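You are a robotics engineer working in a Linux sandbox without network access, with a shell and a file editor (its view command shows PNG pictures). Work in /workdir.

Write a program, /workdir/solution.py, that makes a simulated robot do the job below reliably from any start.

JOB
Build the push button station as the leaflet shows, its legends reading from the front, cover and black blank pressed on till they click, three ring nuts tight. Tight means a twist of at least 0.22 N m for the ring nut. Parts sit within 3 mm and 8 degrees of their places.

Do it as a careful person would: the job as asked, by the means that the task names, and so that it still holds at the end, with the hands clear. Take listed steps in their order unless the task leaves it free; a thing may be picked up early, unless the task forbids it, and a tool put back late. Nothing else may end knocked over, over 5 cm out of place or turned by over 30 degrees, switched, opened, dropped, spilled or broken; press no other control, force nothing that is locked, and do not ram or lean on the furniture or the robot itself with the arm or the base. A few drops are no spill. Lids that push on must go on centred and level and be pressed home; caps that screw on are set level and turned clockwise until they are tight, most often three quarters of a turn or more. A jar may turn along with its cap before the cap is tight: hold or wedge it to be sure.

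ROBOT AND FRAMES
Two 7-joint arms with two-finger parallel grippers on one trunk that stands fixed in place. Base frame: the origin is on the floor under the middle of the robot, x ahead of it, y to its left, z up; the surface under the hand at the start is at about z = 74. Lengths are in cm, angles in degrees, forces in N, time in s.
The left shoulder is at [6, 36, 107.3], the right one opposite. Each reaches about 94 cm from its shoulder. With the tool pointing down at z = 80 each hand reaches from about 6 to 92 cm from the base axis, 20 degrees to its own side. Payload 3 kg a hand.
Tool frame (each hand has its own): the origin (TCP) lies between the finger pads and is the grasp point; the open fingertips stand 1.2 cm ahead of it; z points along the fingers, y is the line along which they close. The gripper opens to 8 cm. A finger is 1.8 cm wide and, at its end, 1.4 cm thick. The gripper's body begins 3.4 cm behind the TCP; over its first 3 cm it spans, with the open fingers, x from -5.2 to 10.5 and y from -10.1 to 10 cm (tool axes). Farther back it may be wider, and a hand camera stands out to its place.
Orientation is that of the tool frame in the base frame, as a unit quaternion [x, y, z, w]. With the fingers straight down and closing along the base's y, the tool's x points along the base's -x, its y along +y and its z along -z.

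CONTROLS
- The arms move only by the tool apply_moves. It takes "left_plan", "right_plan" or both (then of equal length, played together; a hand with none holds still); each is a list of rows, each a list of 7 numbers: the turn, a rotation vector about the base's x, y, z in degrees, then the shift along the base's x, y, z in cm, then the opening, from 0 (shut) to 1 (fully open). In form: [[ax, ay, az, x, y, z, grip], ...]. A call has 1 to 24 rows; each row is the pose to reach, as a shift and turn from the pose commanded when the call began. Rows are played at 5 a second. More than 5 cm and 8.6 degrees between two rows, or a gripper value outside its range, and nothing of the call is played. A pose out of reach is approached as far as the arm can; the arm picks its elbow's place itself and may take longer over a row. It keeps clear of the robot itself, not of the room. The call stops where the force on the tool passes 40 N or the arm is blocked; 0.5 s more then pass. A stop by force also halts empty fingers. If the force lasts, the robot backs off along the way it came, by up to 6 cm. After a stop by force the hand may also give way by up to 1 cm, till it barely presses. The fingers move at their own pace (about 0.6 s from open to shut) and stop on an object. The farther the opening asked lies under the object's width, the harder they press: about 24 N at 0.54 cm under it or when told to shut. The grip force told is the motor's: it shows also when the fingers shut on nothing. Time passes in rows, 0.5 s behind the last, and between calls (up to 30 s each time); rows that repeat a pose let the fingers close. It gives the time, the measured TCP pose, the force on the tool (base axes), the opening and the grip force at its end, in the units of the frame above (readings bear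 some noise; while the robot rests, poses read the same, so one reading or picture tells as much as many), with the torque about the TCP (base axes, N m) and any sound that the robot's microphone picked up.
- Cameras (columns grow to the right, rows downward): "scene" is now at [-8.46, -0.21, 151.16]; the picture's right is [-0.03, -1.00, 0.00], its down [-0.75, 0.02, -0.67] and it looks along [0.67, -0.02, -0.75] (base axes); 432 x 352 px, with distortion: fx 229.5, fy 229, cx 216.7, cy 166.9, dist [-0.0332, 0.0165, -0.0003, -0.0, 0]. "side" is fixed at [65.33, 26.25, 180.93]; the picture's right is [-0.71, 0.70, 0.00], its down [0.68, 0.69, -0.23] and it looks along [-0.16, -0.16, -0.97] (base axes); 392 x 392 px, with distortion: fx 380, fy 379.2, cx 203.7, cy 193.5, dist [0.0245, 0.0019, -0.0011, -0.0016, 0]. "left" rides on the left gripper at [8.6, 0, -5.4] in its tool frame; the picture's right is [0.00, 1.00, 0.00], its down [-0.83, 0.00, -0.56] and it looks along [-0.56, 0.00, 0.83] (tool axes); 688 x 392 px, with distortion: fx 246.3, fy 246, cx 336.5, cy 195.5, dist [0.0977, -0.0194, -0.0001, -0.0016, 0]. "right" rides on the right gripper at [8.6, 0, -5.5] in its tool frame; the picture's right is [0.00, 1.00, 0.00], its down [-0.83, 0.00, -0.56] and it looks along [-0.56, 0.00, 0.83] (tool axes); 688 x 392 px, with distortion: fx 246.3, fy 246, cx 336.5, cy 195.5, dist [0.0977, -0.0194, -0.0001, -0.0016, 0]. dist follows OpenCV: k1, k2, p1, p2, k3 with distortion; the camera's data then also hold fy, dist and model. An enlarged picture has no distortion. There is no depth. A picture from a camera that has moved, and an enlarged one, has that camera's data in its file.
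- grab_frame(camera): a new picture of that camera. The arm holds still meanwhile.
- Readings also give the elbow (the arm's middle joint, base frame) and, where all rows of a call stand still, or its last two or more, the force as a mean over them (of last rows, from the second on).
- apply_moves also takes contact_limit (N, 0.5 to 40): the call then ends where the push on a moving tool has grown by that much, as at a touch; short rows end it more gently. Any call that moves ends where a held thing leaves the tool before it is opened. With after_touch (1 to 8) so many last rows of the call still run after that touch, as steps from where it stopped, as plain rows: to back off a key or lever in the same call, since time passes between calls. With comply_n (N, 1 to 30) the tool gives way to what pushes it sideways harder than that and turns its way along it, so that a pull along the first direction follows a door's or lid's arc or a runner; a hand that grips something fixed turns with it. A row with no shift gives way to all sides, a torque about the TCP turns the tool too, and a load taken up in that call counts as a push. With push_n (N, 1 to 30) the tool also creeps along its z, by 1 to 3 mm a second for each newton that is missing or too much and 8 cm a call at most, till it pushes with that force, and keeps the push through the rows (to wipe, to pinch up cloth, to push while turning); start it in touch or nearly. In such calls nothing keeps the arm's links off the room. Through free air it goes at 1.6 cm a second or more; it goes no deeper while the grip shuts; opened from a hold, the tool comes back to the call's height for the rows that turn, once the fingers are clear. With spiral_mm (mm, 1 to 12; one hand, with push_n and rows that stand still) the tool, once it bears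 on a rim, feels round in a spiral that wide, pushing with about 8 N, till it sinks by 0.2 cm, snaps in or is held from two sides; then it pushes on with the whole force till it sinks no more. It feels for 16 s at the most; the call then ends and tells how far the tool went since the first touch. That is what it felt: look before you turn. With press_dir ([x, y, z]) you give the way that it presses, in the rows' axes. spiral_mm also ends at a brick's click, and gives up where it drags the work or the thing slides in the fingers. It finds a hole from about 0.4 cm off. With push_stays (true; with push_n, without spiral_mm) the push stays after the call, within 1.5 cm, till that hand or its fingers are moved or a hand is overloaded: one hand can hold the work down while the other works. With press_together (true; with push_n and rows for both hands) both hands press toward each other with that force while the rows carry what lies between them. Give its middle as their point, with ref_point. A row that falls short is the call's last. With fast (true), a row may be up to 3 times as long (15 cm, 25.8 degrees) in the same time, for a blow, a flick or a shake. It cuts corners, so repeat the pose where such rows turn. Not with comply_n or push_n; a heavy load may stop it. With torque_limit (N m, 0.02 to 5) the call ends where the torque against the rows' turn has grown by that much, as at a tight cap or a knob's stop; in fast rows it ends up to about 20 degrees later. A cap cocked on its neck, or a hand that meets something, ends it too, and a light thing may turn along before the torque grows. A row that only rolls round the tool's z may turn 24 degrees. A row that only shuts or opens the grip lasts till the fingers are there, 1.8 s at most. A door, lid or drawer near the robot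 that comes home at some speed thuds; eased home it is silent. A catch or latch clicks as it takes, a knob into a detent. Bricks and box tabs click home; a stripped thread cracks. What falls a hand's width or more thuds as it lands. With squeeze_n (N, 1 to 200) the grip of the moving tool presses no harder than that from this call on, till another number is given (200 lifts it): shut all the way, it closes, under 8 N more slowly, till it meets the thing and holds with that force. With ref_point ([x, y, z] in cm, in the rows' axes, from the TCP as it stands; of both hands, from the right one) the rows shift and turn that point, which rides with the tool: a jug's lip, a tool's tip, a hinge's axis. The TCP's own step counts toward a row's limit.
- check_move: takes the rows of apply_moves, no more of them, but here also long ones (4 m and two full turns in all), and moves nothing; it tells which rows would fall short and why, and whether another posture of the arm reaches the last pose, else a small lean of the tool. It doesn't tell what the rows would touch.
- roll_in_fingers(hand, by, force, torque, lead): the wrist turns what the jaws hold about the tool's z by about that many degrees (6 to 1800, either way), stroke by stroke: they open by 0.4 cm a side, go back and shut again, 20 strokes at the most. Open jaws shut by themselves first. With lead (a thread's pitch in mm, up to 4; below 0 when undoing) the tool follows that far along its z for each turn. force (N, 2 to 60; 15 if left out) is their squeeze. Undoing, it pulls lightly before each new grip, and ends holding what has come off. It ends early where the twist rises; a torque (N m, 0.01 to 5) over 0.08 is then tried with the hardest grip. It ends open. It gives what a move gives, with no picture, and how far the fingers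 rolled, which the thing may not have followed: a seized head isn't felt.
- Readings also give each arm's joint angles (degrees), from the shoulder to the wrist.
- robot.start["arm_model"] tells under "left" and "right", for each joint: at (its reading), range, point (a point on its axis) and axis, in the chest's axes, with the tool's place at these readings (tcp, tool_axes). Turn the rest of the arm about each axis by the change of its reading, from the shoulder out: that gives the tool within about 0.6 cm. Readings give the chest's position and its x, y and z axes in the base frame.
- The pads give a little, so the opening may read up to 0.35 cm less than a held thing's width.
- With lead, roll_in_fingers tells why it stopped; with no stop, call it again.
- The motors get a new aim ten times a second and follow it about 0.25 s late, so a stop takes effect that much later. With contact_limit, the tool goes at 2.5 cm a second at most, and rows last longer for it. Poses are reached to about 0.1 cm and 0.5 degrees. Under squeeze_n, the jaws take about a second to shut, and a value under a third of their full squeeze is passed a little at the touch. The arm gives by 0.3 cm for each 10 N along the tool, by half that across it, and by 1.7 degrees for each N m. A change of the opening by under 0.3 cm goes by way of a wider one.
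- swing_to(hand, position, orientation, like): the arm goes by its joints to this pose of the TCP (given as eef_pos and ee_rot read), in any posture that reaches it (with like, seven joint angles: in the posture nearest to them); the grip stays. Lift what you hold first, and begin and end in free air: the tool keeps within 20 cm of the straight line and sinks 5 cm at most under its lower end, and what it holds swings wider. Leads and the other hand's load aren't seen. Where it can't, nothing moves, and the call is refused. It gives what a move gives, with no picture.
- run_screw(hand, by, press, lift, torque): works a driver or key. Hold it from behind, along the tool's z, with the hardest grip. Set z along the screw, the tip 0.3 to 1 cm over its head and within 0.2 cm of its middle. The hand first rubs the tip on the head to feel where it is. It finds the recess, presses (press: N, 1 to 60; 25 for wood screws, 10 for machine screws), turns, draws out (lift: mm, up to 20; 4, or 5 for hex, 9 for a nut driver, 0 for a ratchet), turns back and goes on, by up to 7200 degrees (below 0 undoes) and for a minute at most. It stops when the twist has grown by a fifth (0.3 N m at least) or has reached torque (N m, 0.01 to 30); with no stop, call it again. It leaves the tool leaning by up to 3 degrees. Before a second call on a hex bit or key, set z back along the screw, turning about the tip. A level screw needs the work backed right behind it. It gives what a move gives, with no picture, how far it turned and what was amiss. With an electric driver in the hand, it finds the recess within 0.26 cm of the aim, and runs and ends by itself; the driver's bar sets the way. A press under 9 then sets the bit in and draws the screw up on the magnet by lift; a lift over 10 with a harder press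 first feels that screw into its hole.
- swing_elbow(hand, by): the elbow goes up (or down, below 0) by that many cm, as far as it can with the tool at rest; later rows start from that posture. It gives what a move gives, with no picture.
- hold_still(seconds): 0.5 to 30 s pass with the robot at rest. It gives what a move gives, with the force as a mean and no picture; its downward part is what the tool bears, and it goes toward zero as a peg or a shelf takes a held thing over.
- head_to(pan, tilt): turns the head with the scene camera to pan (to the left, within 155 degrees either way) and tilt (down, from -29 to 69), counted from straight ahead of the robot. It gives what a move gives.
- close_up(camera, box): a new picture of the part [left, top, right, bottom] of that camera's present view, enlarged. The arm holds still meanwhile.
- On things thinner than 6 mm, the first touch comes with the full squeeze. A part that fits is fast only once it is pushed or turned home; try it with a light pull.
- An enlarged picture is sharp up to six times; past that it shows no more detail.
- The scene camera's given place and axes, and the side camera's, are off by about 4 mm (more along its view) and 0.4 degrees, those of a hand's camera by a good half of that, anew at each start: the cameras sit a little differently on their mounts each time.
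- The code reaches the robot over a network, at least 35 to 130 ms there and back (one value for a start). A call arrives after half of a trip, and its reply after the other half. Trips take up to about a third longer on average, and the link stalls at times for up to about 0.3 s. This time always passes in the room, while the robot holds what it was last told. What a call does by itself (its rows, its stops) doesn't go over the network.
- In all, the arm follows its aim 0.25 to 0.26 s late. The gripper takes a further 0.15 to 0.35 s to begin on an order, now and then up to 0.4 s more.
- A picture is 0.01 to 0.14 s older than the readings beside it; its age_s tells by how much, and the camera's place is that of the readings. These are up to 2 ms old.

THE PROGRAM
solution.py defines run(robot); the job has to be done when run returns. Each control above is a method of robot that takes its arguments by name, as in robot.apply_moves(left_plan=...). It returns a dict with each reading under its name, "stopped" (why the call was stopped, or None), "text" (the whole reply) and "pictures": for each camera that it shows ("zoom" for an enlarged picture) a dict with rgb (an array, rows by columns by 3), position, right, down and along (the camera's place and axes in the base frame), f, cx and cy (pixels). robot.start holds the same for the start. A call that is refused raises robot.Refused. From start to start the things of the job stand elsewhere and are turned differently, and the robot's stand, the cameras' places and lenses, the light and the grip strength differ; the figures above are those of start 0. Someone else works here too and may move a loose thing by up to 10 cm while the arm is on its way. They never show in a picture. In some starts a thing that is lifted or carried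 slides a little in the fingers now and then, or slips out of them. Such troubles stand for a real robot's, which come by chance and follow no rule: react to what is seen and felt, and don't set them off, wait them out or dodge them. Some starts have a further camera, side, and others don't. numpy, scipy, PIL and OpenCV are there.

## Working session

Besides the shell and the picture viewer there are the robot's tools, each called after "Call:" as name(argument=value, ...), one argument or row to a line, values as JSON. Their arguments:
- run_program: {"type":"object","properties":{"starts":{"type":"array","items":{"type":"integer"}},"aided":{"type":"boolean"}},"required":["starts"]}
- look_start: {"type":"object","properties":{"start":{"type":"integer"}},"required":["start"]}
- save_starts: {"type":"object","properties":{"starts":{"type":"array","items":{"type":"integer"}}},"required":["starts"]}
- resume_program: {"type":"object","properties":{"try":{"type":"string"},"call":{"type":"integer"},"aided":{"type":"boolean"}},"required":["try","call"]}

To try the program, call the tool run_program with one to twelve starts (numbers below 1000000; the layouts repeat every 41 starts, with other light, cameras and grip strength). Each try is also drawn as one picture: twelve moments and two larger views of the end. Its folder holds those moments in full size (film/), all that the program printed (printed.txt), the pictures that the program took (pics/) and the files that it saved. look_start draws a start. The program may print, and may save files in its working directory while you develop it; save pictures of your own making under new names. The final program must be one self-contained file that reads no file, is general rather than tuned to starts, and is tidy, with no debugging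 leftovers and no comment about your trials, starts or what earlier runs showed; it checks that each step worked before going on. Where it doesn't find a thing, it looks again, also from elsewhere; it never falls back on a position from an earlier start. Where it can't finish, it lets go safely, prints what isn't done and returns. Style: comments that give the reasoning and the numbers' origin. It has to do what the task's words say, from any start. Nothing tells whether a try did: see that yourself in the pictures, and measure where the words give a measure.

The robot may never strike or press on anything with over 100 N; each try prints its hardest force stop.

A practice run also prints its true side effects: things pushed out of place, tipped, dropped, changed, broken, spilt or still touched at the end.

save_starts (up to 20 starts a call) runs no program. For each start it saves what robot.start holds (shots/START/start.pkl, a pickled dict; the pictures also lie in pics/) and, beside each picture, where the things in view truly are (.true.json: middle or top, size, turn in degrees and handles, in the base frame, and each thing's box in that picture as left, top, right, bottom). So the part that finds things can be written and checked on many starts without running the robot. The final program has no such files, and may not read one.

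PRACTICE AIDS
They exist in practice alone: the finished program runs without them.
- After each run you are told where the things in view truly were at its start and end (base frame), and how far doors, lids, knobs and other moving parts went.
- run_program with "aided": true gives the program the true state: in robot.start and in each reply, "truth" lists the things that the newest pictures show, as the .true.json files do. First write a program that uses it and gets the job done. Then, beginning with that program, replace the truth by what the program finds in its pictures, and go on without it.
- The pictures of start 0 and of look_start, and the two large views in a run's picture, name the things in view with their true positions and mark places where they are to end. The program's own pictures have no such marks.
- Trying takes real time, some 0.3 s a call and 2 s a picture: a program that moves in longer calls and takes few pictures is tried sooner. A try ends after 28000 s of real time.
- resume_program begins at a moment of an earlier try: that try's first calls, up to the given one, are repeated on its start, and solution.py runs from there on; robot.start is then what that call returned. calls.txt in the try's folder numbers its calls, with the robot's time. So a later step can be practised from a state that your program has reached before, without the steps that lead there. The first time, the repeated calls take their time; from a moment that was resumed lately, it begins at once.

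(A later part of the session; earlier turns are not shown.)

Call:
run_program(
  starts=[635,636,637,638,639,640,610,611,612,613,614],
  aided=false,
)

```text
start 635: the program ran to its end; ended at 1047 s after 538 calls; force stops 0; side effects: none; picture: runs/069_start635/film.png
truly, at the start (base frame, cm): white button operator middle [48.7, 7.3, 78.3], turned -16.0 degrees; white legend plate middle [34.0, -43.0, 75.9], turned -90.0 degrees; green button operator middle [50.6, 17.9, 78.3], turned 77.0 degrees; green legend plate middle [34.0, -50.0, 75.9], turned -90.0 degrees; red button operator middle [64.7, 1.2, 77.4], turned 31.0 degrees; red legend plate middle [34.0, -36.0, 75.9], turned -90.0 degrees; station cover middle [54.5, -28.1, 76.2], turned -73.0 degrees; ring nut middle [45.0, -37.5, 75.4], turned -90.0 degrees; ring nut middle [50.0, -43.7, 75.4], turned -90.0 degrees; ring nut middle [47.0, -50.0, 75.4], turned 78.0 degrees; black hole blank middle [55.4, -0.7, 75.7], turned 56.0 degrees; blue work shirt middle [56.7, -67.7, 78.4]; station box middle [43.0, -17.0, 76.8], turned -90.0 degrees; green kit board middle [44.0, -18.0, 75.0], turned -90.0 degrees; leaflet middle [82.3, -18.8, 87.3], turned -85.0 degrees
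truly, at the end (base frame, cm): white button operator middle [42.6, -8.2, 79.0], turned 88.0 degrees; white legend plate middle [43.2, -8.2, 79.9], turned -90.0 degrees; green button operator middle [42.6, -14.7, 79.0], turned 88.0 degrees; green legend plate middle [43.1, -14.7, 79.9], turned -90.0 degrees; red button operator middle [42.5, -21.1, 79.0], turned -2.0 degrees; red legend plate middle [43.2, -21.1, 79.9], turned -90.0 degrees; station cover middle [43.0, -17.9, 79.1], turned -90.0 degrees; ring nut middle [42.5, -21.1, 80.6], turned 167.0 degrees; ring nut middle [42.6, -8.2, 80.6], turned -102.0 degrees; ring nut middle [42.6, -14.7, 80.6], turned 124.0 degrees; black hole blank middle [42.5, -27.7, 79.9], turned -15.0 degrees; blue work shirt middle [56.7, -67.7, 78.4]
Setback: the white operator slipped out of the fingers
Setback: the green nut slipped out of the fingers
The station is built.

start 636: the program ran to its end; ended at 960 s after 499 calls; force stops 0; side effects: none; picture: runs/069_start636/film.png
truly, at the start (base frame, cm): white button operator middle [43.2, 20.1, 78.3], turned 16.0 degrees; white legend plate middle [34.0, -38.0, 75.9], turned -90.0 degrees; green button operator middle [54.9, 27.1, 77.4], turned 152.0 degrees; green legend plate middle [34.0, -45.0, 75.9], turned -90.0 degrees; red button operator middle [65.3, 15.6, 75.9], turned 157.0 degrees; red legend plate middle [34.0, -31.0, 75.9], turned -90.0 degrees; station cover middle [54.8, -13.0, 76.5], turned -90.0 degrees; ring nut middle [45.0, -32.5, 75.4], turned -90.0 degrees; ring nut middle [50.0, -38.7, 75.4], turned -90.0 degrees; ring nut middle [44.1, -40.3, 75.4], turned 6.0 degrees; black hole blank middle [55.0, 7.0, 75.7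], turned -90.0 degrees; station box middle [43.0, -12.0, 76.8], turned -90.0 degrees; green kit board middle [44.0, -13.0, 75.0], turned -90.0 degrees; leaflet middle [78.7, -4.6, 87.3], turned -89.0 degrees
truly, at the end (base frame, cm): white button operator middle [42.6, -3.1, 79.0], turned -91.0 degrees; white legend plate middle [43.2, -3.1, 79.9], turned -90.0 degrees; green button operator middle [42.6, -9.6, 79.0], turned 88.0 degrees; green legend plate middle [43.2, -9.6, 79.9], turned -90.0 degrees; red button operator middle [42.6, -16.1, 79.0], turned -1.0 degrees; red legend plate middle [43.2, -16.1, 79.9], turned -91.0 degrees; station cover middle [43.0, -12.9, 79.1], turned -90.0 degrees; ring nut middle [42.6, -9.6, 80.6], turned -147.0 degrees; ring nut middle [42.6, -3.1, 80.6], turned -102.0 degrees; ring nut middle [42.6, -16.1, 80.6], turned -56.0 degrees; black hole blank middle [42.5, -22.6, 79.9], turned -169.0 degrees; blue work shirt middle [56.7, -62.7, 78.4]
Setback: the green operator has slid in the fingers
The station is built.

start 637: the program ran to its end; ended at 852 s after 469 calls; force stops 0; side effects: none; picture: runs/069_start637/film.png
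truly, at the start (base frame, cm): white button operator middle [54.4, 39.2, 77.4], turned 27.0 degrees; white legend plate middle [44.0, -28.0, 75.9], turned -90.0 degrees; green button operator middle [41.5, 13.0, 78.3], turned 29.0 degrees; green legend plate middle [44.0, -35.0, 75.9], turned -90.0 degrees; red button operator middle [43.5, 32.9, 78.3], turned -4.0 degrees; red legend plate middle [44.0, -21.0, 75.9], turned -90.0 degrees; station cover middle [64.8, -3.0, 76.5], turned -90.0 degrees; ring nut middle [54.5, -23.9, 75.4], turned -87.0 degrees; ring nut middle [61.1, -26.0, 75.4], turned 171.0 degrees; ring nut middle [55.0, -34.9, 75.4], turned -90.0 degrees; black hole blank middle [66.2, 16.7, 75.7], turned -74.0 degrees; station box middle [53.0, -2.0, 76.8], turned -90.0 degrees; green kit board middle [54.0, -3.0, 75.0], turned -90.0 degrees; leaflet middle [90.7, -5.6, 87.3], turned -92.0 degrees; blue work shirt middle [66.7, -52.7, 78.4]
truly, at the end (base frame, cm): white button operator middle [52.6, 6.8, 79.0], turned -1.0 degrees; white legend plate middle [53.2, 6.8, 79.9], turned -90.0 degrees; green button operator middle [52.6, 0.3, 79.0], turned -2.0 degrees; green legend plate middle [53.2, 0.3, 79.9], turned -90.0 degrees; red button operator middle [52.5, -6.2, 79.0], turned -2.0 degrees; red legend plate middle [53.1, -6.2, 79.9], turned -89.0 degrees; station cover middle [52.9, -3.0, 79.1], turned -90.0 degrees; ring nut middle [52.6, 6.8, 80.6], turned 168.0 degrees; ring nut middle [52.5, -6.2, 80.6], turned 76.0 degrees; ring nut middle [52.6, 0.3, 80.6], turned -146.0 degrees; black hole blank middle [52.5, -12.7, 79.9], turned 169.0 degrees
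The station is built.

start 638: the program ran to its end; ended at 845 s after 489 calls; force stops 0; side effects: none; picture: runs/069_start638/film.png
truly, at the start (base frame, cm): white button operator middle [60.8, 39.7, 77.4], turned -80.0 degrees; white legend plate middle [49.0, -28.0, 75.9], turned -90.0 degrees; green button operator middle [79.0, 21.8, 77.4], turned 49.0 degrees; green legend plate middle [49.0, -35.0, 75.9], turned -90.0 degrees; red button operator middle [44.8, 27.3, 78.3], turned -128.0 degrees; red legend plate middle [49.0, -21.0, 75.9], turned -90.0 degrees; station cover middle [69.8, -3.0, 76.5], turned -90.0 degrees; ring nut middle [60.0, -22.5, 75.4], turned -90.0 degrees; ring nut middle [66.1, -25.4, 75.4], turned 13.0 degrees; ring nut middle [60.0, -34.9, 75.4], turned -90.0 degrees; black hole blank middle [68.5, 15.3, 75.7], turned -3.0 degrees; station box middle [58.0, -2.0, 76.8], turned -90.0 degrees; green kit board middle [59.0, -3.0, 75.0], turned -90.0 degrees
truly, at the end (base frame, cm): white button operator middle [57.7, 6.9, 79.0], turned 0.0 degrees; white legend plate middle [58.3, 6.8, 79.9], turned -91.0 degrees; green button operator middle [57.6, 0.3, 79.0], turned -2.0 degrees; green legend plate middle [58.2, 0.3, 79.9], turned -90.0 degrees; red button operator middle [57.6, -6.1, 79.0], turned 179.0 degrees; red legend plate middle [58.1, -6.2, 79.9], turned -90.0 degrees; station cover middle [58.0, -2.9, 79.1], turned -91.0 degrees; ring nut middle [57.6, -6.1, 80.6], turned 168.0 degrees; ring nut middle [57.7, 6.9, 80.6], turned 35.0 degrees; ring nut middle [57.6, 0.3, 80.6], turned -12.0 degrees; black hole blank middle [57.5, -12.7, 79.9], turned 44.0 degrees
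Setback: the blank is hidden, or no longer where it was
The station is built.

start 639: the program ran to its end; ended at 888 s after 488 calls; force stops 1, the hardest at 40 N; side effects: none; picture: runs/069_start639/film.png
truly, at the start (base frame, cm): white button operator middle [81.9, 17.1, 77.4], turned -8.0 degrees; white legend plate middle [49.0, -33.0, 75.9], turned -90.0 degrees; green button operator middle [74.0, 33.7, 77.4], turned 75.0 degrees; green legend plate middle [49.0, -40.0, 75.9], turned -90.0 degrees; red button operator middle [47.2, -15.4, 78.3], turned 175.0 degrees; red legend plate middle [49.0, -26.0, 75.9], turned -90.0 degrees; station cover middle [69.8, -8.0, 76.5], turned -90.0 degrees; ring nut middle [59.4, -25.8, 75.4], turned 48.0 degrees; ring nut middle [65.0, -33.7, 75.4], turned -90.0 degrees; ring nut middle [60.0, -39.9, 75.4], turned -90.0 degrees; black hole blank middle [70.0, 12.0, 75.7], turned -90.0 degrees; station box middle [58.0, -7.0, 76.8], turned -90.0 degrees; green kit board middle [59.0, -8.0, 75.0], turned -90.0 degrees; leaflet middle [90.0, -12.5, 87.3], turned -92.0 degrees
truly, at the end (base frame, cm): white button operator middle [57.6, 1.8, 79.0], turned -2.0 degrees; white legend plate middle [58.2, 1.8, 79.9], turned -90.0 degrees; green button operator middle [57.5, -4.6, 79.0], turned 0.0 degrees; green legend plate middle [58.2, -4.7, 79.9], turned -90.0 degrees; red button operator middle [57.5, -11.1, 79.0], turned 90.0 degrees; red legend plate middle [58.2, -11.2, 79.9], turned -91.0 degrees; station cover middle [58.0, -7.9, 79.1], turned -90.0 degrees; ring nut middle [57.6, 1.8, 80.6], turned -12.0 degrees; ring nut middle [57.5, -4.6, 80.6], turned -146.0 degrees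; ring nut middle [57.5, -11.1, 80.6], turned -55.0 degrees; black hole blank middle [57.6, -17.7, 79.9], turned 126.0 degrees
Setback: the white operator is hidden, or no longer where it was
The station is built.

start 640: the program ran to its end; ended at 1007 s after 536 calls; force stops 0; side effects: none; picture: runs/069_start640/film.png
truly, at the start (base frame, cm): white button operator middle [68.8, 33.1, 78.3], turned -92.0 degrees; white legend plate middle [44.0, -23.0, 75.9], turned -90.0 degrees; green button operator middle [44.9, 34.4, 78.3], turned 138.0 degrees; green legend plate middle [44.0, -30.0, 75.9], turned -90.0 degrees; red button operator middle [38.2, -3.8, 78.3], turned 95.0 degrees; red legend plate middle [44.0, -16.0, 75.9], turned -90.0 degrees; station cover middle [66.4, 0.2, 76.5], turned -71.0 degrees; ring nut middle [55.0, -17.5, 75.4], turned -90.0 degrees; ring nut middle [61.5, -20.3, 75.4], turned 155.0 degrees; ring nut middle [55.0, -29.9, 75.4], turned -90.0 degrees; black hole blank middle [66.5, 20.1, 75.7], turned 75.0 degrees; station box middle [53.0, 3.0, 76.8], turned -90.0 degrees; green kit board middle [54.0, 2.0, 75.0], turned -90.0 degrees; leaflet middle [92.1, -7.8, 87.3], turned -85.0 degrees; blue work shirt middle [66.7, -47.7, 78.4]
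truly, at the end (base frame, cm): white button operator middle [52.6, 11.7, 79.0], turned -2.0 degrees; white legend plate middle [53.2, 11.7, 79.9], turned -90.0 degrees; green button operator middle [52.6, 5.2, 79.0], turned 88.0 degrees; green legend plate middle [53.2, 5.2, 79.9], turned -90.0 degrees; red button operator middle [52.6, -1.4, 79.0], turned -90.0 degrees; red legend plate middle [53.2, -1.3, 79.9], turned -90.0 degrees; station cover middle [53.0, 1.9, 79.1], turned -90.0 degrees; ring nut middle [52.6, -1.4, 80.6], turned 169.0 degrees; ring nut middle [52.6, 5.2, 80.6], turned 121.0 degrees; ring nut middle [52.6, 11.7, 80.6], turned -57.0 degrees; black hole blank middle [52.6, -7.8, 79.9], turned 122.0 degrees; orange relay middle [61.9, -77.2, 77.7], turned -90.0 degrees
Setback: the red operator slipped out of the fingers
Setback: the red operator is hidden, or no longer where it was
Setback: the red operator has slid in the fingers
The station is built.

start 610: the program ran to its end; ended at 836 s after 464 calls; force stops 0; side effects: none; picture: runs/069_start610/film.png
truly, at the start (base frame, cm): white button operator middle [29.5, 6.5, 78.3], turned 87.0 degrees; white legend plate middle [34.0, -28.0, 75.9], turned -90.0 degrees; green button operator middle [55.8, 39.5, 77.4], turned -135.0 degrees; green legend plate middle [34.0, -35.0, 75.9], turned -90.0 degrees; red button operator middle [30.3, 0.9, 78.3], turned 19.0 degrees; red legend plate middle [34.0, -21.0, 75.9], turned -90.0 degrees; station cover middle [54.8, -3.0, 76.5], turned -90.0 degrees; ring nut middle [45.0, -22.5, 75.4], turned -90.0 degrees; ring nut middle [50.0, -28.7, 75.4], turned -90.0 degrees; ring nut middle [43.2, -32.9,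 75.4], turned -67.0 degrees; black hole blank middle [55.0, 17.0, 75.7], turned -90.0 degrees; station box middle [43.0, -2.0, 76.8], turned -90.0 degrees; green kit board middle [44.0, -3.0, 75.0], turned -90.0 degrees; leaflet middle [82.7, -12.7, 87.3], turned -109.0 degrees; blue work shirt middle [56.7, -52.7, 78.4]
truly, at the end (base frame, cm): white button operator middle [42.7, 6.8, 79.0], turned 178.0 degrees; white legend plate middle [43.3, 6.8, 79.9], turned -91.0 degrees; green button operator middle [42.6, 0.3, 79.0], turned 178.0 degrees; green legend plate middle [43.2, 0.3, 79.9], turned -90.0 degrees; red button operator middle [42.7, -6.1, 79.0], turned -1.0 degrees; red legend plate middle [43.2, -6.2, 79.9], turned -91.0 degrees; station cover middle [43.0, -2.9, 79.1], turned -90.0 degrees; ring nut middle [42.6, 0.3, 80.6], turned -148.0 degrees; ring nut middle [42.7, 6.8, 80.6], turned -14.0 degrees; ring nut middle [42.7, -6.1, 80.6], turned 168.0 degrees; black hole blank middle [42.6, -12.7, 79.9], turned 167.0 degrees; blue work shirt middle [56.7, -52.7, 78.4]; orange relay middle [51.9, -82.2, 77.7], turned -90.0 degrees; blue topped relay middle [51.9, -88.8, 77.7], turned -90.0 degrees; grey timer middle [58.5, -82.2, 77.9], turned -90.0 degrees
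The station is built.

start 611: the program ran to its end; ended at 956 s after 538 calls; force stops 0; side effects: none; picture: runs/069_start611/film.png
truly, at the start (base frame, cm): white button operator middle [52.7, 32.1, 78.3], turned 99.0 degrees; white legend plate middle [44.0, -23.0, 75.9], turned -90.0 degrees; green button operator middle [78.9, 21.5, 77.4], turned 71.0 degrees; green legend plate middle [44.0, -30.0, 75.9], turned -90.0 degrees; red button operator middle [62.6, 44.4, 77.4], turned -88.0 degrees; red legend plate middle [44.0, -16.0, 75.9], turned -90.0 degrees; station cover middle [64.8, 2.0, 76.5], turned -90.0 degrees; ring nut middle [55.0, -17.5, 75.4], turned -90.0 degrees; ring nut middle [60.0, -23.7, 75.4], turned -90.0 degrees; ring nut middle [54.0, -29.2, 75.4], turned 54.0 degrees; black hole blank middle [65.0, 22.0, 75.7], turned -90.0 degrees; station box middle [53.0, 3.0, 76.8], turned -90.0 degrees; green kit board middle [54.0, 2.0, 75.0], turned -90.0 degrees; leaflet middle [89.3, -8.8, 87.3], turned -75.0 degrees
truly, at the end (base frame, cm): white button operator middle [52.7, 11.8, 79.0], turned 178.0 degrees; white legend plate middle [53.3, 11.8, 79.9], turned -90.0 degrees; green button operator middle [52.7, 5.3, 79.0], turned -1.0 degrees; green legend plate middle [53.3, 5.3, 79.9], turned -90.0 degrees; red button operator middle [52.7, -1.2, 79.0], turned 180.0 degrees; red legend plate middle [53.2, -1.2, 79.9], turned -90.0 degrees; station cover middle [53.0, 2.0, 79.1], turned -90.0 degrees; ring nut middle [52.7, 5.3, 80.6], turned -147.0 degrees; ring nut middle [52.7, 11.8, 80.6], turned -12.0 degrees; ring nut middle [52.7, -1.2, 80.6], turned -12.0 degrees; black hole blank middle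 [52.6, -7.7, 79.9], turned -60.0 degrees; orange relay middle [61.9, -77.2, 77.7], turned -90.0 degrees
Setback: the fingers shut to 0.0 cm on the red nut
The station is built.

start 612: the program ran to its end; ended at 937 s after 477 calls; force stops 0; side effects: none; picture: runs/069_start612/film.png
truly, at the start (base frame, cm): white button operator middle [28.4, -5.9, 78.3], turned 152.0 degrees; white legend plate middle [34.0, -28.0, 75.9], turned -90.0 degrees; green button operator middle [54.4, 32.1, 78.3], turned -62.0 degrees; green legend plate middle [34.0, -35.0, 75.9], turned -90.0 degrees; red button operator middle [25.7, 13.4, 77.4], turned 170.0 degrees; red legend plate middle [34.0, -21.0, 75.9], turned -90.0 degrees; station cover middle [54.8, -3.0, 76.5], turned -90.0 degrees; ring nut middle [45.0, -22.5, 75.4], turned -90.0 degrees; ring nut middle [51.6, -27.1, 75.4], turned -40.0 degrees; ring nut middle [45.0, -34.9, 75.4], turned -90.0 degrees; black hole blank middle [55.0, 17.0, 75.7], turned -90.0 degrees; leaflet middle [82.6, -9.6, 87.3], turned -87.0 degrees; green kit board middle [44.0, -3.0, 75.0], turned -90.0 degrees; station box middle [43.0, -2.0, 76.8], turned -90.0 degrees; blue work shirt middle [56.7, -52.7, 78.4]
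truly, at the end (base frame, cm): white button operator middle [42.6, 6.8, 79.0], turned -92.0 degrees; white legend plate middle [43.1, 6.8, 79.9], turned -91.0 degrees; green button operator middle [42.6, 0.3, 79.0], turned -92.0 degrees; green legend plate middle [43.2, 0.3, 79.9], turned -90.0 degrees; red button operator middle [42.6, -6.2, 79.0], turned 178.0 degrees; red legend plate middle [43.2, -6.2, 79.9], turned -90.0 degrees; station cover middle [43.0, -3.0, 79.1], turned -90.0 degrees; ring nut middle [42.6, -6.2, 80.6], turned 168.0 degrees; ring nut middle [42.6, 6.8, 80.6], turned 34.0 degrees; ring nut middle [42.6, 0.3, 80.6], turned -12.0 degrees; black hole blank middle [42.6, -12.7, 79.9], turned 176.0 degrees; blue work shirt middle [56.7, -52.7, 78.4]; orange relay middle [51.9, -82.2, 77.7], turned -90.0 degrees; blue topped relay middle [51.9, -88.8, 77.7], turned -90.0 degrees; grey timer middle [58.5, -82.2, 77.9], turned -90.0 degrees
Setback: the green operator is hidden, or no longer where it was
The station is built.

start 613: the program ran to its end; ended at 996 s after 537 calls; force stops 0; side effects: none; picture: runs/069_start613/film.png
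truly, at the start (base frame, cm): white button operator middle [40.7, -4.9, 78.3], turned -92.0 degrees; white legend plate middle [44.0, -38.0, 75.9], turned -90.0 degrees; green button operator middle [56.9, 21.3, 78.3], turned 20.0 degrees; green legend plate middle [44.0, -45.0, 75.9], turned -90.0 degrees; red button operator middle [74.0, 8.3, 77.4], turned 13.0 degrees; red legend plate middle [44.0, -31.0, 75.9], turned -90.0 degrees; station cover middle [66.1, -20.5, 76.3], turned -98.0 degrees; ring nut middle [55.0, -32.5, 75.4], turned -90.0 degrees; ring nut middle [61.6, -36.1, 75.4], turned 142.0 degrees; ring nut middle [55.0, -44.9, 75.4], turned -90.0 degrees; black hole blank middle [66.0, 8.0, 75.7], turned 131.0 degrees; station box middle [53.0, -12.0, 76.8], turned -90.0 degrees; green kit board middle [54.0, -13.0, 75.0], turned -90.0 degrees
truly, at the end (base frame, cm): white button operator middle [52.5, -3.2, 79.0], turned 178.0 degrees; white legend plate middle [53.1, -3.1, 79.9], turned -91.0 degrees; green button operator middle [52.4, -9.6, 79.0], turned -91.0 degrees; green legend plate middle [53.0, -9.6, 79.9], turned -90.0 degrees; red button operator middle [52.4, -16.1, 79.0], turned -1.0 degrees; red legend plate middle [53.0, -16.1, 79.9], turned -90.0 degrees; station cover middle [52.8, -12.9, 79.1], turned -90.0 degrees; ring nut middle [52.5, -3.2, 80.6], turned -150.0 degrees; ring nut middle [52.4, -16.1, 80.6], turned 76.0 degrees; ring nut middle [52.4, -9.6, 80.6], turned 168.0 degrees; black hole blank middle [52.4, -22.7, 79.9], turned 47.0 degrees
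Setback: the green operator slipped out of the fingers
Setback: the cover slipped out of the fingers
The station is built.

start 614: the program ran to its end; ended at 958 s after 492 calls; force stops 0; side effects: none; picture: runs/069_start614/film.png
truly, at the start (base frame, cm): white button operator middle [57.1, 20.8, 78.3], turned -56.0 degrees; white legend plate middle [34.0, -33.0, 75.9], turned -90.0 degrees; green button operator middle [30.7, 4.3, 78.3], turned 146.0 degrees; green legend plate middle [34.0, -40.0, 75.9], turned -90.0 degrees; red button operator middle [47.5, 21.5, 78.3], turned -42.0 degrees; red legend plate middle [34.0, -26.0, 75.9], turned -90.0 degrees; station cover middle [54.8, -8.0, 76.5], turned -90.0 degrees; ring nut middle [45.0, -27.5, 75.4], turned -90.0 degrees; ring nut middle [50.0, -33.7, 75.4], turned -90.0 degrees; ring nut middle [45.0, -39.9, 75.4], turned -90.0 degrees; black hole blank middle [54.6, 10.9, 75.7], turned -2.0 degrees; station box middle [43.0, -7.0, 76.8], turned -90.0 degrees; green kit board middle [44.0, -8.0, 75.0], turned -90.0 degrees; leaflet middle [76.0, -13.6, 87.3], turned -82.0 degrees; blue work shirt middle [56.7, -57.7, 78.4]
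truly, at the end (base frame, cm): white button operator middle [42.6, 1.8, 79.0], turned -2.0 degrees; white legend plate middle [43.1, 1.8, 79.9], turned -90.0 degrees; green button operator middle [42.6, -4.6, 79.0], turned 89.0 degrees; green legend plate middle [43.2, -4.7, 79.9], turned -90.0 degrees; red button operator middle [42.6, -11.1, 79.0], turned -90.0 degrees; red legend plate middle [43.2, -11.2, 79.9], turned -90.0 degrees; station cover middle [43.0, -7.9, 79.1], turned -90.0 degrees; ring nut middle [42.6, -11.1, 80.6], turned 170.0 degrees; ring nut middle [42.6, 1.8, 80.6], turned -11.0 degrees; ring nut middle [42.6, -4.6, 80.6], turned -12.0 degrees; black hole blank middle [42.6, -17.7, 79.9], turned -78.0 degrees; blue work shirt middle [56.7, -57.7, 78.4]; orange relay middle [51.9, -87.2, 77.7], turned -90.0 degrees
The station is built.
```

```bash
cd /workdir && awk '{print $4}' runs/069_start639/calls.txt | sort | uniq -c; awk 'NF>4' runs/069_start639/calls.txt | head -5 | cut -c1-200; ls runs/069_start639/film | head -20; cat src/z_dev.py | cut -c1-220 | sed -n 1,110p
```

```text
    370 apply_moves
     47 check_move
     66 close_up
      2 head_to
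      2 hold_still
      1 swing_to
00_0s.png
01_37s.png
02_79s.png
03_108s.png
04_167s.png
05_213s.png
06_297s.png
07_371s.png
08_511s.png
09_632s.png
10_826s.png
11_888s.png

# ================================================================ development harness (not in the final file)
import pickle as _pk, time as _tm, sys as _sys, traceback as _tb, os as _os
np.set_printoptions(precision=2, suppress=True, linewidth=200)
_LOG = None; _S = dict(calls=0, t=0, views=0, truth=[], t0=0, fits=0)
def _log(*a): print(f"[{_S['calls']} {_S['t']:.0f}s]", *a, file=_LOG, flush=True)
def _p(T): return f"{T[:3,3]} h{heading(T):.1f} t{tilt(T):.1f}"
def _tp(T): y, l = yaw_and_lean(T); return f"{T[:3,3]} y{y:.1f} l{norm(l):.1f}"
class _Robot:
    def __init__(s, r): s._r = r; s.start = r.start; s.Refused = r.Refused
    def __getattr__(s, n):
        f = getattr(s._r, n)
        def g(**k):
            _S['calls'] += 1
            try: r = f(**k)
            except s.Refused as e:
                _log('REFUSED', n, str(e)[:300]); raise
            _S['t'] = r.get('t', _S['t'])
            if r.get('truth'): _S['truth'] = r['truth']
            if n == 'check_move' and 'every row' not in r['text']: _log('  check', r['text'][:200])
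            if n == 'roll_in_fingers': _log('  roll', k['by'], r[k['hand'] + '_eef_pos'], {a: b for a, b in r.items() if not a.startswith(('left', 'right', 'chest', 'head', 'text', 'pictures', 'truth'))}, 'w', r[k['hand'
            if n == 'roll_in_fingers' and 'come off' in r['text']: _log('  text', r['text'][:400].replace('\n', ' | '))
            if n not in ('apply_moves', 'roll_in_fingers') and r.get('heard'): _log('  heard in', n, r['heard'])
            if n == 'swing_to': _log('  swing', k['hand'], r[k['hand'] + '_joint angles'], r['stopped'])
            if n == 'apply_moves':
                h = 'left' if 'left_plan' in k else 'right'
                o = {a: b for a, b in k.items() if not a.endswith('_plan')}
                T = pose(r[h + '_eef_pos'], Rotation.from_quat(r[h + '_ee_rot']).as_rotvec(degrees=True))
                ex = {a: b for a, b in r.items() if not a.startswith(('left', 'right', 'chest', 'head', 'stopped')) and a not in ('t', 'text', 'pictures', 'truth')}
                who = [f.name for f in _tb.extract_stack()[-9:-1] if f.name not in ('play', '_pl', 'call', 'follow', '<genexpr>', 'w', 'g')][-2:]
                _log(' ', '.'.join(who), h[0], len(k[h + '_plan']), o or '', _tp(T), 'F', r[h + '_wrist_force'], 'Tz', r[h + '_ft_torque'][2], 'w', r[h + '_gripper_width'], f"g{r[h + '_finger_force']}" if 'shut' in who o
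                     ('STOP ' + r['stopped'][11:].replace('the force on the tool changed by as much as was asked','contact').split('; the commanded')[0][:130]) if r['stopped'] else '', str(ex)[:200] if ex else '')
            return r
        return g
_view_init = View.__init__
def _vi(self, picture, correction=np.eye(4), mint=MINT):
    _view_init(self, picture, correction, mint); _S['views'] += 1; self.n = _S['views']; self.picture = picture; self.truth = _S['truth']
View.__init__ = _vi
def _name(shape):
    return next((n for n, s in SHAPES.items() if s is shape), 'station')
def _true(shape, T):
    c = apply(T, shape.middle); key = {'nut': 'ring nut', 'blank': 'blank', 'box': 'station box', 'cover': 'station cover'}.get(shape.kind, _name(shape).split()[0] + (' b' if shape.kind == 'operator' else ' l'))
    ts = [t for t in _S['truth'] if key in t['name'] and 'centre' in t]
    if not ts: return ''
    t = min(ts, key=lambda t: norm(np.array(t['centre']) - c))
    if shape.kind == 'box': c = apply(T, (0, 1, 1.9))
    return f"err {c - t['centre']} true y{t.get('yaw')} t{t.get('tilt')}"
def _save(view):
    if not getattr(view, 'saved', 0):
        view.saved = 1; cv2.imwrite(f'v{view.n:03d}.png', view.rgb[..., ::-1])
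def _dump(what, shape, views, **k):
    _S['fits'] += 1
    for v in views: _save(v)
    def ref(s): return ('fingers', round(-2 * s.prisms[1].outline[:, 1].max(), 1)) if s.kind == 'hand' else _name(s)
    rec = dict(k, what=what, i=_S['fits'], shape=_name(shape), built=_JOB.built, views=[dict(n=v.n, pic={a: b for a, b in v.picture.items() if a != 'rgb'}, camera=v.camera, mint=v.mint, tool=getattr(v, 'tool', None), blo
    if 'known' in rec: rec['known'] = [(ref(s), T) for s, T in rec['known']]
    _pk.dump(rec, _REC); _REC.flush()
    return _S['fits']
_measure, _sight, _align = measure, sight, align
def measure(shape, T, views, spread, axes=np.eye(4)):
    R, q = _measure(shape, T, views, spread, axes)
    if not _S.get('quiet'):
        i = _dump('measure', shape, views, T=T, spread=spread, axes=axes, R=R, q=q)
        d = inv(axes)[:3, :3]
        _log(f"  fit#{i} {_tb.extract_stack()[-2].name.replace('<genexpr>', 'wide')} {_name(shape)} v{[v.n for v in views]} q{q:.2f} d{d @ (apply(R, shape.middle) - apply(T, shape.middle))} r{d @ turn_between(T, R)} -> {
    return R, q
def sight(shape, view, known=(), last=None, tries=5):
    _S['quiet'] = 1; f = _sight(shape, view, known, last, tries); _S['quiet'] = 0
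    i = _dump('sight', shape, [view], known=list(known), last=last, found=f, R=f[0][1] if f else None)
    _log(f"  sight#{i} {_name(shape)} v{view.n}", [round(float(s), 2) for s, _ in f], (_p(f[0][1]) + ' ' + _true(shape, f[0][1])) if f else '')
    return f
def align(shape, views, places, spread, **k):
    x, q = _align(shape, views, places, spread, **k)
    if len(spread) > 6:
        for v in views: _save(v)
        _log('  calib', [v.n for v in views], x, f'q{q:.2f}')
    return x, q
_hunt = Hunter.hunt
def _h(self, views, known, point, levels, starts):
    _S['quiet'] = 1; f = _hunt(self, views, known, point, levels, starts); _S['quiet'] = 0
    truth = {(t['name'], tuple(t['centre'])): t for v in views for t in v.truth if 'centre' in t}
    i = _dump('hunt', self.shape, views, known=list(known), point=point, levels=levels.astype(np.float16), starts=starts, found=f, R=f[0][1], truth=list(truth.values()))
    _log(f"  hunt#{i} {_name(self.shape)} v{[v.n for v in views]}", [round(float(s), 2) for s, _ in f], _p(f[0][1]), _true(self.shape, f[0][1]))
    return f
Hunter.hunt = _h
_leg = by_legend
def by_legend(shape, T, views):
    R = _leg(shape, T, views)
    if R is not T or tilt(T) > 90: _log('  legend: tilt', round(tilt(T)), '->', round(tilt(R)))
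    return R
_ends = by_ends
def by_ends(shape, T, views):
    R = _ends(shape, T, views)
    if R is not T: _log('  ENDS shift', (R - T)[:3, 3])
    return R
_play = Arm.play; _RNG = np.random.default_rng(); _DROPPED = set()
def _pl(self, path, **options):
    who = [f.name for f in _tb.extract_stack()]
    if DROP and self.held and 'insert' in who and self.held not in _DROPPED:
        lift = 'lift' in who; carry = 'carry' in who and 'aim' in who and len(path) > 8
        if carry: _DROPPED.add(self.held)
        if lift and _RNG.random() < DROP * .25 or carry and _RNG.random() < DROP * .75:
            _DROPPED.add(self.held)
            k = int(_RNG.integers(1, len(path))) if lift else int(_RNG.integers(len(path) - 3))
            plan = self.plan((list(path) + [path[-1]] * 4)[:min(k + 4, 24)])
            for row in plan[self.side + '_plan'][k:]: row[6] = min((self.width + 1) / 8, 1)
            _log('TEST DROP', self.held, 'lift' if lift else 'carry', k, len(path)); self.reading = self.robot.apply_moves(**plan); path = [self.tool] * 6; options = {}
    return _play(self, path, **options)
Arm.play = _pl
def _wrap(cls, n):
```

```bash
cd /workdir && sed -n 1,164p src/f_arm.py
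```

```text
# ---------------------------------------------------------------- arms

class Setback(Exception):
    """A step did not work out: the hand is freed, and the part is looked for and tried again."""


# A picture that shows nothing usable, or an empty list of options, ends in one of the latter three.
MISHAPS = Setback, ValueError, LookupError, cv2.error


class Link:
    """The robot, and a count of the catches that are shut: one more at each snap, one less at each pop."""

    def __init__(self, robot):
        self.robot, self.start, self.catches = robot, robot.start, 0

    def __getattr__(self, name):
        def call(**arguments):
            try:
                reply = getattr(self.robot, name)(**arguments)
            except self.robot.Refused as refusal:
                raise Setback(f'{name} was refused: {refusal}') from refusal
            heard = str(reply.get('heard'))
            self.catches += heard.count('snap') - heard.count('pop')
            return reply
        return call


def yaw_and_lean(T):
    """A tool's orientation as a turn about the vertical and the lean (a rotation vector) after it."""
    lean = unit(np.cross((0, 0, -1), T[..., :3, 2])) * tilt(T @ DOWN)[..., None]
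    return heading(pose(turn=-lean) @ T @ DOWN), lean


def backed(T, by):
    """The tool's pose drawn back along its fingers."""
    return T @ pose((0, 0, -by))


class Arm:
    def __init__(self, robot, side):
        self.robot, self.side, self.reading = robot, side, robot.start
        self.sign = 1 if side == 'left' else -1
        self.shoulder = np.add(robot.start['chest position'], robot.start['arm_model'][side]['point'][0])
        self.rest = at(DOWN, self.shoulder + (23, 27 * self.sign, -2))      # out of the head camera's view
        self.opening = 8.0
        self.held, self.in_hand = None, None        # the part's name, and its pose in the tool frame
        self.span = 0.0                             # the opening at which it was gripped
        self.lost = {}                              # parts that slipped out, and where
        self.lens = robot.start['pictures'][side]
        self.mount = inv(self.tool) @ camera_pose(self.lens)
        self.correction = np.eye(4)                 # how the camera really sits on its mount
        self.mint = first_hue(self.lens)

    @property
    def tool(self):
        return pose(self.reading[self.side + '_eef_pos'],
                    Rotation.from_quat(self.reading[self.side + '_ee_rot']).as_rotvec(degrees=True))

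    @property
    def width(self):
        return self.reading[self.side + '_gripper_width']

    @property
    def twist(self):
        return self.reading[self.side + '_ft_torque'][2]

    @property
    def joints(self):
        return np.array(self.reading[self.side + '_joint angles'])

    @property
    def wound(self):
        """How far the last joint is rolled clockwise. It can go at least 119 degrees either way."""
        return -self.sign * self.joints[6]

    @property
    def contortion(self):
        """How far upper arm or forearm is rolled; under 45 degrees in a plain posture with the tool down."""
        return abs(self.joints[[2, 4]]).max()

    def wrist(self, T):
        """The middle of the wrist: by the arm's model 20.7 cm behind the TCP, 8.8 cm toward the shoulder."""
        behind = backed(T, 20.7)[..., :3, 3]
        inward = unit((self.shoulder - behind) * (1, 1, 0))
        return behind + 8.8 * (pose(turn=yaw_and_lean(T)[1])[..., :3, :3] @ inward[..., None])[..., 0]

    def mid_yaw(self, T):
        """The yaw at which the last joint is in the middle of its range, 164 degrees from each end."""
        out = backed(T, 20.7)[..., :3, 3] - self.shoulder
        return np.degrees(np.arctan2(out[..., 1], out[..., 0])) - 45 * self.sign

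    def roll(self, T):
        return wrapped(yaw_and_lean(T)[0] - self.mid_yaw(T))

    def effort(self, T):
        """How awkward these poses are. From shoulder to wrist, the arm is straight at 71 cm and folded up at 22."""
        stretch, roll = norm(self.wrist(T) - self.shoulder, axis=-1), abs(self.roll(T))
        effort = (np.maximum(abs(stretch - 47) - 15, 0) / 3 + 2 * np.maximum(27 - stretch, 0)
                  + (roll / 100) ** 3 + tilt(T @ DOWN) / 12)
        return np.where((stretch > 70.5) | (stretch < 22) | (roll > 162), np.inf, effort)

    def route(self, *poses, step=4.4, turn=7.6, least=0):
        """Rows from the first pose through the others, in arcs round the shoulder and within the last joint's range.

        A row may be 5 cm and 8.6 degrees long; the steps leave a margin for the arm's error.
        """
        keys, path = [], []
        for T in poses:
            x, y, z = T[:3, 3] - self.shoulder
            keys.append(np.r_[np.arctan2(y, x), np.hypot(x, y), z, yaw_and_lean(T)[1], self.mid_yaw(T) + self.roll(T)])
        for a, b in zip(keys, keys[1:]):
            d = b - a
            length = norm(d[:3] * (max(a[1], b[1]), 1, 1))
            rows = int(np.ceil(max(length / step, (norm(d[3:6]) + abs(d[6])) / turn, least) - 1e-3))
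            path += [pose(self.shoulder + (k[1] * np.cos(k[0]), k[1] * np.sin(k[0]), k[2]), k[3:6]) @ spin(k[6]) @ DOWN
                     for k in np.linspace(a, b, rows + 1)[1:]]
        return path or [poses[-1]]

    def plan(self, path):
        tool, rows, turn = self.tool, [], np.zeros(3)
        for T in path:
            # Past half a turn the rotation vector has to run on: flipped, it asks for the other way round.
            short = turn_between(tool, T)
            turn = min(short, short - 360 * unit(short), key=lambda way: norm(way - turn))
            rows.append([*map(float, turn), *map(float, T[:3, 3] - tool[:3, 3]), self.opening / 8])
        return {self.side + '_plan': rows}

    def can_follow(self, *poses):
        routes = (self.route(self.tool, *poses, step=step, turn=1.5 * step) for step in (15, 25, 60))
        try:
            reply = self.robot.check_move(**self.plan(next((rows for rows in routes if len(rows) <= 24), poses)))
        except Setback:
            return False
        return self.side + ' hand would fall short' not in reply

    def play(self, path, **options):
        """One call; true if it ran to its end."""
        self.reading = self.robot.apply_moves(**self.plan(path), **options)
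        if self.held and self.width < self.span / 2:
            name, self.held = self.held, None
            self.lost[name] = self.tool @ self.in_hand
            raise Setback(f'the {name} slipped out of the fingers')
        if self.held and self.width < self.span - 0.3:
            if abs(self.width - 2.3) < 0.2 and SHAPES[self.held].kind == 'operator':
                self.in_hand = self.in_hand @ pose((0, 0, -2.2))        # it hangs by its cap
            self.span = self.width
            raise Setback(f'the {self.held} has slid in the fingers')
        return not self.reading['stopped']

    def follow(self, path, **options):
        """Plays the path call by call, as long as the arm keeps up with it."""
        return all(np.less(gap(self.tool, path[k]), (4.95, 8.55)).all() and self.play(path[k:k + 24], **options)
                   for k in range(0, len(path), 24))

    def move(self, *poses, step=4.4, rest=1):
        """A move through free air. Before a picture the arm needs about 4 rows to come to rest."""
        path = self.route(self.tool, *poses, step=step)
        self.follow(path + path[-1:] * rest)
        distance, angle = gap(self.tool, poses[-1])
        if distance > 1.2 or angle > 5:
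            raise Setback(f'the {self.side} arm stopped {distance:.1f} cm and {angle:.0f} degrees short')
```

```bash
cd /workdir && cmp solution.py old/solution_066.py && cat build.py && grep -n "^DROP\|^ONLY\|^[A-Z_]* *=" src/z_dev.py | cut -c1-150 && python3 build.py && tail -25 solution.py | cut -c1-200
```

```text
"""build.py [final] | [until=N] [resume=path] [exp=file] [drop=name:rows,...]"""
import sys,glob,pickle
a=dict(x.split('=') if '=' in x else (x,1) for x in sys.argv[1:])
src='\n'.join(open(f).read().rstrip('\n')+'\n' for f in sorted(glob.glob('/workdir/src/[a-y]_*.py')))
if 'final' not in a:
    res=st=None
    if 'resume' in a:
        res=open(a['resume'],'rb').read()
        s=pickle.load(open('/workdir/shots/0/start.pkl','rb'))
        st=pickle.dumps(dict(arm_model=s['arm_model'],pictures={k:{**v,'rgb':v['rgb'][...,:0]} for k,v in s['pictures'].items()}))
    src+=f"\nUNTIL={int(a.get('until',0))}\nDROP={float(a.get('drop',0))}\nRESUME={res!r}\nSTART={st!r}\n"+open('/workdir/src/z_dev.py').read()
    if 'exp' in a: src+='\n'+open(a['exp']).read()
open('/workdir/solution.py','w').write(src)
compile(src,'solution.py','exec'); print(len(src.splitlines()),'lines')
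5:_LOG = None; _S = dict(calls=0, t=0, views=0, truth=[], t0=0, fits=0)
2308 lines
def _ji(self, robot):
    global _JOB
    _job_init(self, robot); _JOB = self
    if RESUME:
        st = _pk.loads(RESUME)
        for a_, (a_.correction, a_.opening, a_.mount, a_.lens) in zip(self.arms, st.pop('arms')): pass
        self.robot.catches = st.pop('catches'); self.__dict__.update(st); self.prepare = lambda: None
    fit = self.fit
    def fit2(name):
        if name in self.built: return
        if UNTIL and list(SEATS).index(name) >= UNTIL: raise KeyboardInterrupt
        return fit(name)
    self.fit = fit2
Job.__init__ = _ji
_run = run
def run(robot):
    global _LOG, _REC
    _LOG = open('log.txt', 'w'); _REC = open('fits.pkl', 'wb'); _S['t0'] = _tm.time()
    if RESUME:
        robot.start.setdefault('pictures', {}); robot.start.update({k: v for k, v in _pk.loads(START).items() if k not in robot.start})
        robot.start['pictures'] = _pk.loads(START)['pictures']
    try: _run(_Robot(robot))
    except KeyboardInterrupt: print('stopped as asked')
    except Exception: _log(_tb.format_exc()); print(_tb.format_exc()[-600:])
    _log('END', f"wall {_tm.time() - _S['t0']:.0f}"); print('t', _S['t'], 'wall', round(_tm.time() - _S['t0']))
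```

Call:
run_program(
  starts=[639,30,404],
  aided=true,
)

```text
start 639: the program ran to its end; ended at 854 s after 479 calls; force stops 0; side effects: none; picture: runs/070_start639/film.png
truly, at the start (base frame, cm): white button operator middle [81.9, 17.1, 77.4], turned -8.0 degrees; white legend plate middle [49.0, -33.0, 75.9], turned -90.0 degrees; green button operator middle [74.0, 33.7, 77.4], turned 75.0 degrees; green legend plate middle [49.0, -40.0, 75.9], turned -90.0 degrees; red button operator middle [47.2, -15.4, 78.3], turned 175.0 degrees; red legend plate middle [49.0, -26.0, 75.9], turned -90.0 degrees; station cover middle [69.8, -8.0, 76.5], turned -90.0 degrees; ring nut middle [59.4, -25.8, 75.4], turned 48.0 degrees; ring nut middle [65.0, -33.7, 75.4], turned -90.0 degrees; ring nut middle [60.0, -39.9, 75.4], turned -90.0 degrees; black hole blank middle [70.0, 12.0, 75.7], turned -90.0 degrees; station box middle [58.0, -7.0, 76.8], turned -90.0 degrees; green kit board middle [59.0, -8.0, 75.0], turned -90.0 degrees; leaflet middle [90.0, -12.5, 87.3], turned -92.0 degrees
truly, at the end (base frame, cm): white button operator middle [57.6, 1.8, 79.0], turned 88.0 degrees; white legend plate middle [58.2, 1.8, 79.9], turned -90.0 degrees; green button operator middle [57.5, -4.7, 79.0], turned -1.0 degrees; green legend plate middle [58.2, -4.7, 79.9], turned -90.0 degrees; red button operator middle [57.5, -11.1, 79.0], turned 90.0 degrees; red legend plate middle [58.1, -11.2, 79.9], turned -90.0 degrees; station cover middle [58.0, -7.9, 79.1], turned -90.0 degrees; ring nut middle [57.5, -11.1, 80.6], turned -57.0 degrees; ring nut middle [57.6, 1.8, 80.6], turned -103.0 degrees; ring nut middle [57.5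, -4.7, 80.6], turned 168.0 degrees; black hole blank middle [57.6, -17.7, 79.9], turned -167.0 degrees
The station is built.
t 853.7 wall 1208

start 30: the program ran to its end; ended at 869 s after 502 calls; force stops 0; side effects: none; picture: runs/070_start30/film.png
truly, at the start (base frame, cm): white button operator middle [33.3, 12.7, 78.3], turned -35.0 degrees; white legend plate middle [34.0, -43.0, 75.9], turned -90.0 degrees; green button operator middle [66.6, -17.9, 77.4], turned 171.0 degrees; green legend plate middle [34.0, -50.0, 75.9], turned -90.0 degrees; red button operator middle [33.7, -22.6, 78.3], turned 172.0 degrees; red legend plate middle [34.0, -36.0, 75.9], turned -90.0 degrees; station cover middle [54.8, -18.0, 76.5], turned -90.0 degrees; ring nut middle [45.0, -37.5, 75.4], turned -90.0 degrees; ring nut middle [50.0, -43.7, 75.4], turned -90.0 degrees; ring nut middle [45.0, -49.9, 75.4], turned -90.0 degrees; black hole blank middle [53.6, 2.8, 75.7], turned -117.0 degrees; station box middle [43.0, -17.0, 76.8], turned -90.0 degrees; green kit board middle [44.0, -18.0, 75.0], turned -90.0 degrees; blue work shirt middle [56.7, -67.7, 78.4]
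truly, at the end (base frame, cm): white button operator middle [42.7, -8.1, 79.0], turned 180.0 degrees; white legend plate middle [43.3, -8.2, 79.9], turned -90.0 degrees; green button operator middle [42.7, -14.6, 79.0], turned 179.0 degrees; green legend plate middle [43.2, -14.7, 79.9], turned -90.0 degrees; red button operator middle [42.6, -21.2, 79.0], turned 179.0 degrees; red legend plate middle [43.2, -21.2, 79.9], turned -91.0 degrees; station cover middle [43.0, -18.0, 79.1], turned -91.0 degrees; ring nut middle [42.7, -14.6, 80.6], turned 167.0 degrees; ring nut middle [42.7, -8.1, 80.6], turned -99.0 degrees; ring nut middle [42.6, -21.2, 80.6], turned -147.0 degrees; black hole blank middle [42.5, -27.7, 79.9], turned 157.0 degrees; blue work shirt middle [56.7, -67.7, 78.4]
The station is built.
t 869.1 wall 1293

start 404: the program ran to its end; ended at 914 s after 513 calls; force stops 0; side effects: none; picture: runs/070_start404/film.png
truly, at the start (base frame, cm): white button operator middle [25.6, 14.2, 77.9], turned 49.0 degrees; white legend plate middle [34.0, -33.0, 75.9], turned -90.0 degrees; green button operator middle [39.4, 33.4, 75.9], turned 150.0 degrees; green legend plate middle [34.0, -40.0, 75.9], turned -90.0 degrees; red button operator middle [65.3, 16.6, 77.4], turned 81.0 degrees; red legend plate middle [34.0, -26.0, 75.9], turned -90.0 degrees; station cover middle [54.8, -8.0, 76.5], turned -90.0 degrees; ring nut middle [45.0, -27.5, 75.4], turned -90.0 degrees; ring nut middle [50.4, -30.3, 75.4], turned -11.0 degrees; ring nut middle [44.7, -37.6, 75.4], turned 39.0 degrees; black hole blank middle [55.0, 12.0, 75.7], turned -90.0 degrees; station box middle [43.0, -7.0, 76.8], turned -90.0 degrees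; green kit board middle [44.0, -8.0, 75.0], turned -90.0 degrees; leaflet middle [83.4, -5.1, 87.3], turned -92.0 degrees
truly, at the end (base frame, cm): white button operator middle [42.5, 1.7, 79.0], turned 88.0 degrees; white legend plate middle [43.1, 1.7, 79.9], turned -90.0 degrees; green button operator middle [42.5, -4.7, 79.0], turned -91.0 degrees; green legend plate middle [43.1, -4.8, 79.9], turned -90.0 degrees; red button operator middle [42.5, -11.3, 79.0], turned 88.0 degrees; red legend plate middle [43.1, -11.3, 79.9], turned -90.0 degrees; station cover middle [42.9, -8.0, 79.1], turned -90.0 degrees; ring nut middle [42.5, 1.7, 80.6], turned -58.0 degrees; ring nut middle [42.5, -4.7, 80.6], turned 35.0 degrees; ring nut middle [42.5, -11.3, 80.6], turned -16.0 degrees; black hole blank middle [42.4, -17.8, 79.9], turned -176.0 degrees; blue work shirt middle [56.7, -57.7, 78.4]; orange relay middle [51.9, -87.2, 77.7], turned -90.0 degrees
The station is built.
t 914.1 wall 1288
```

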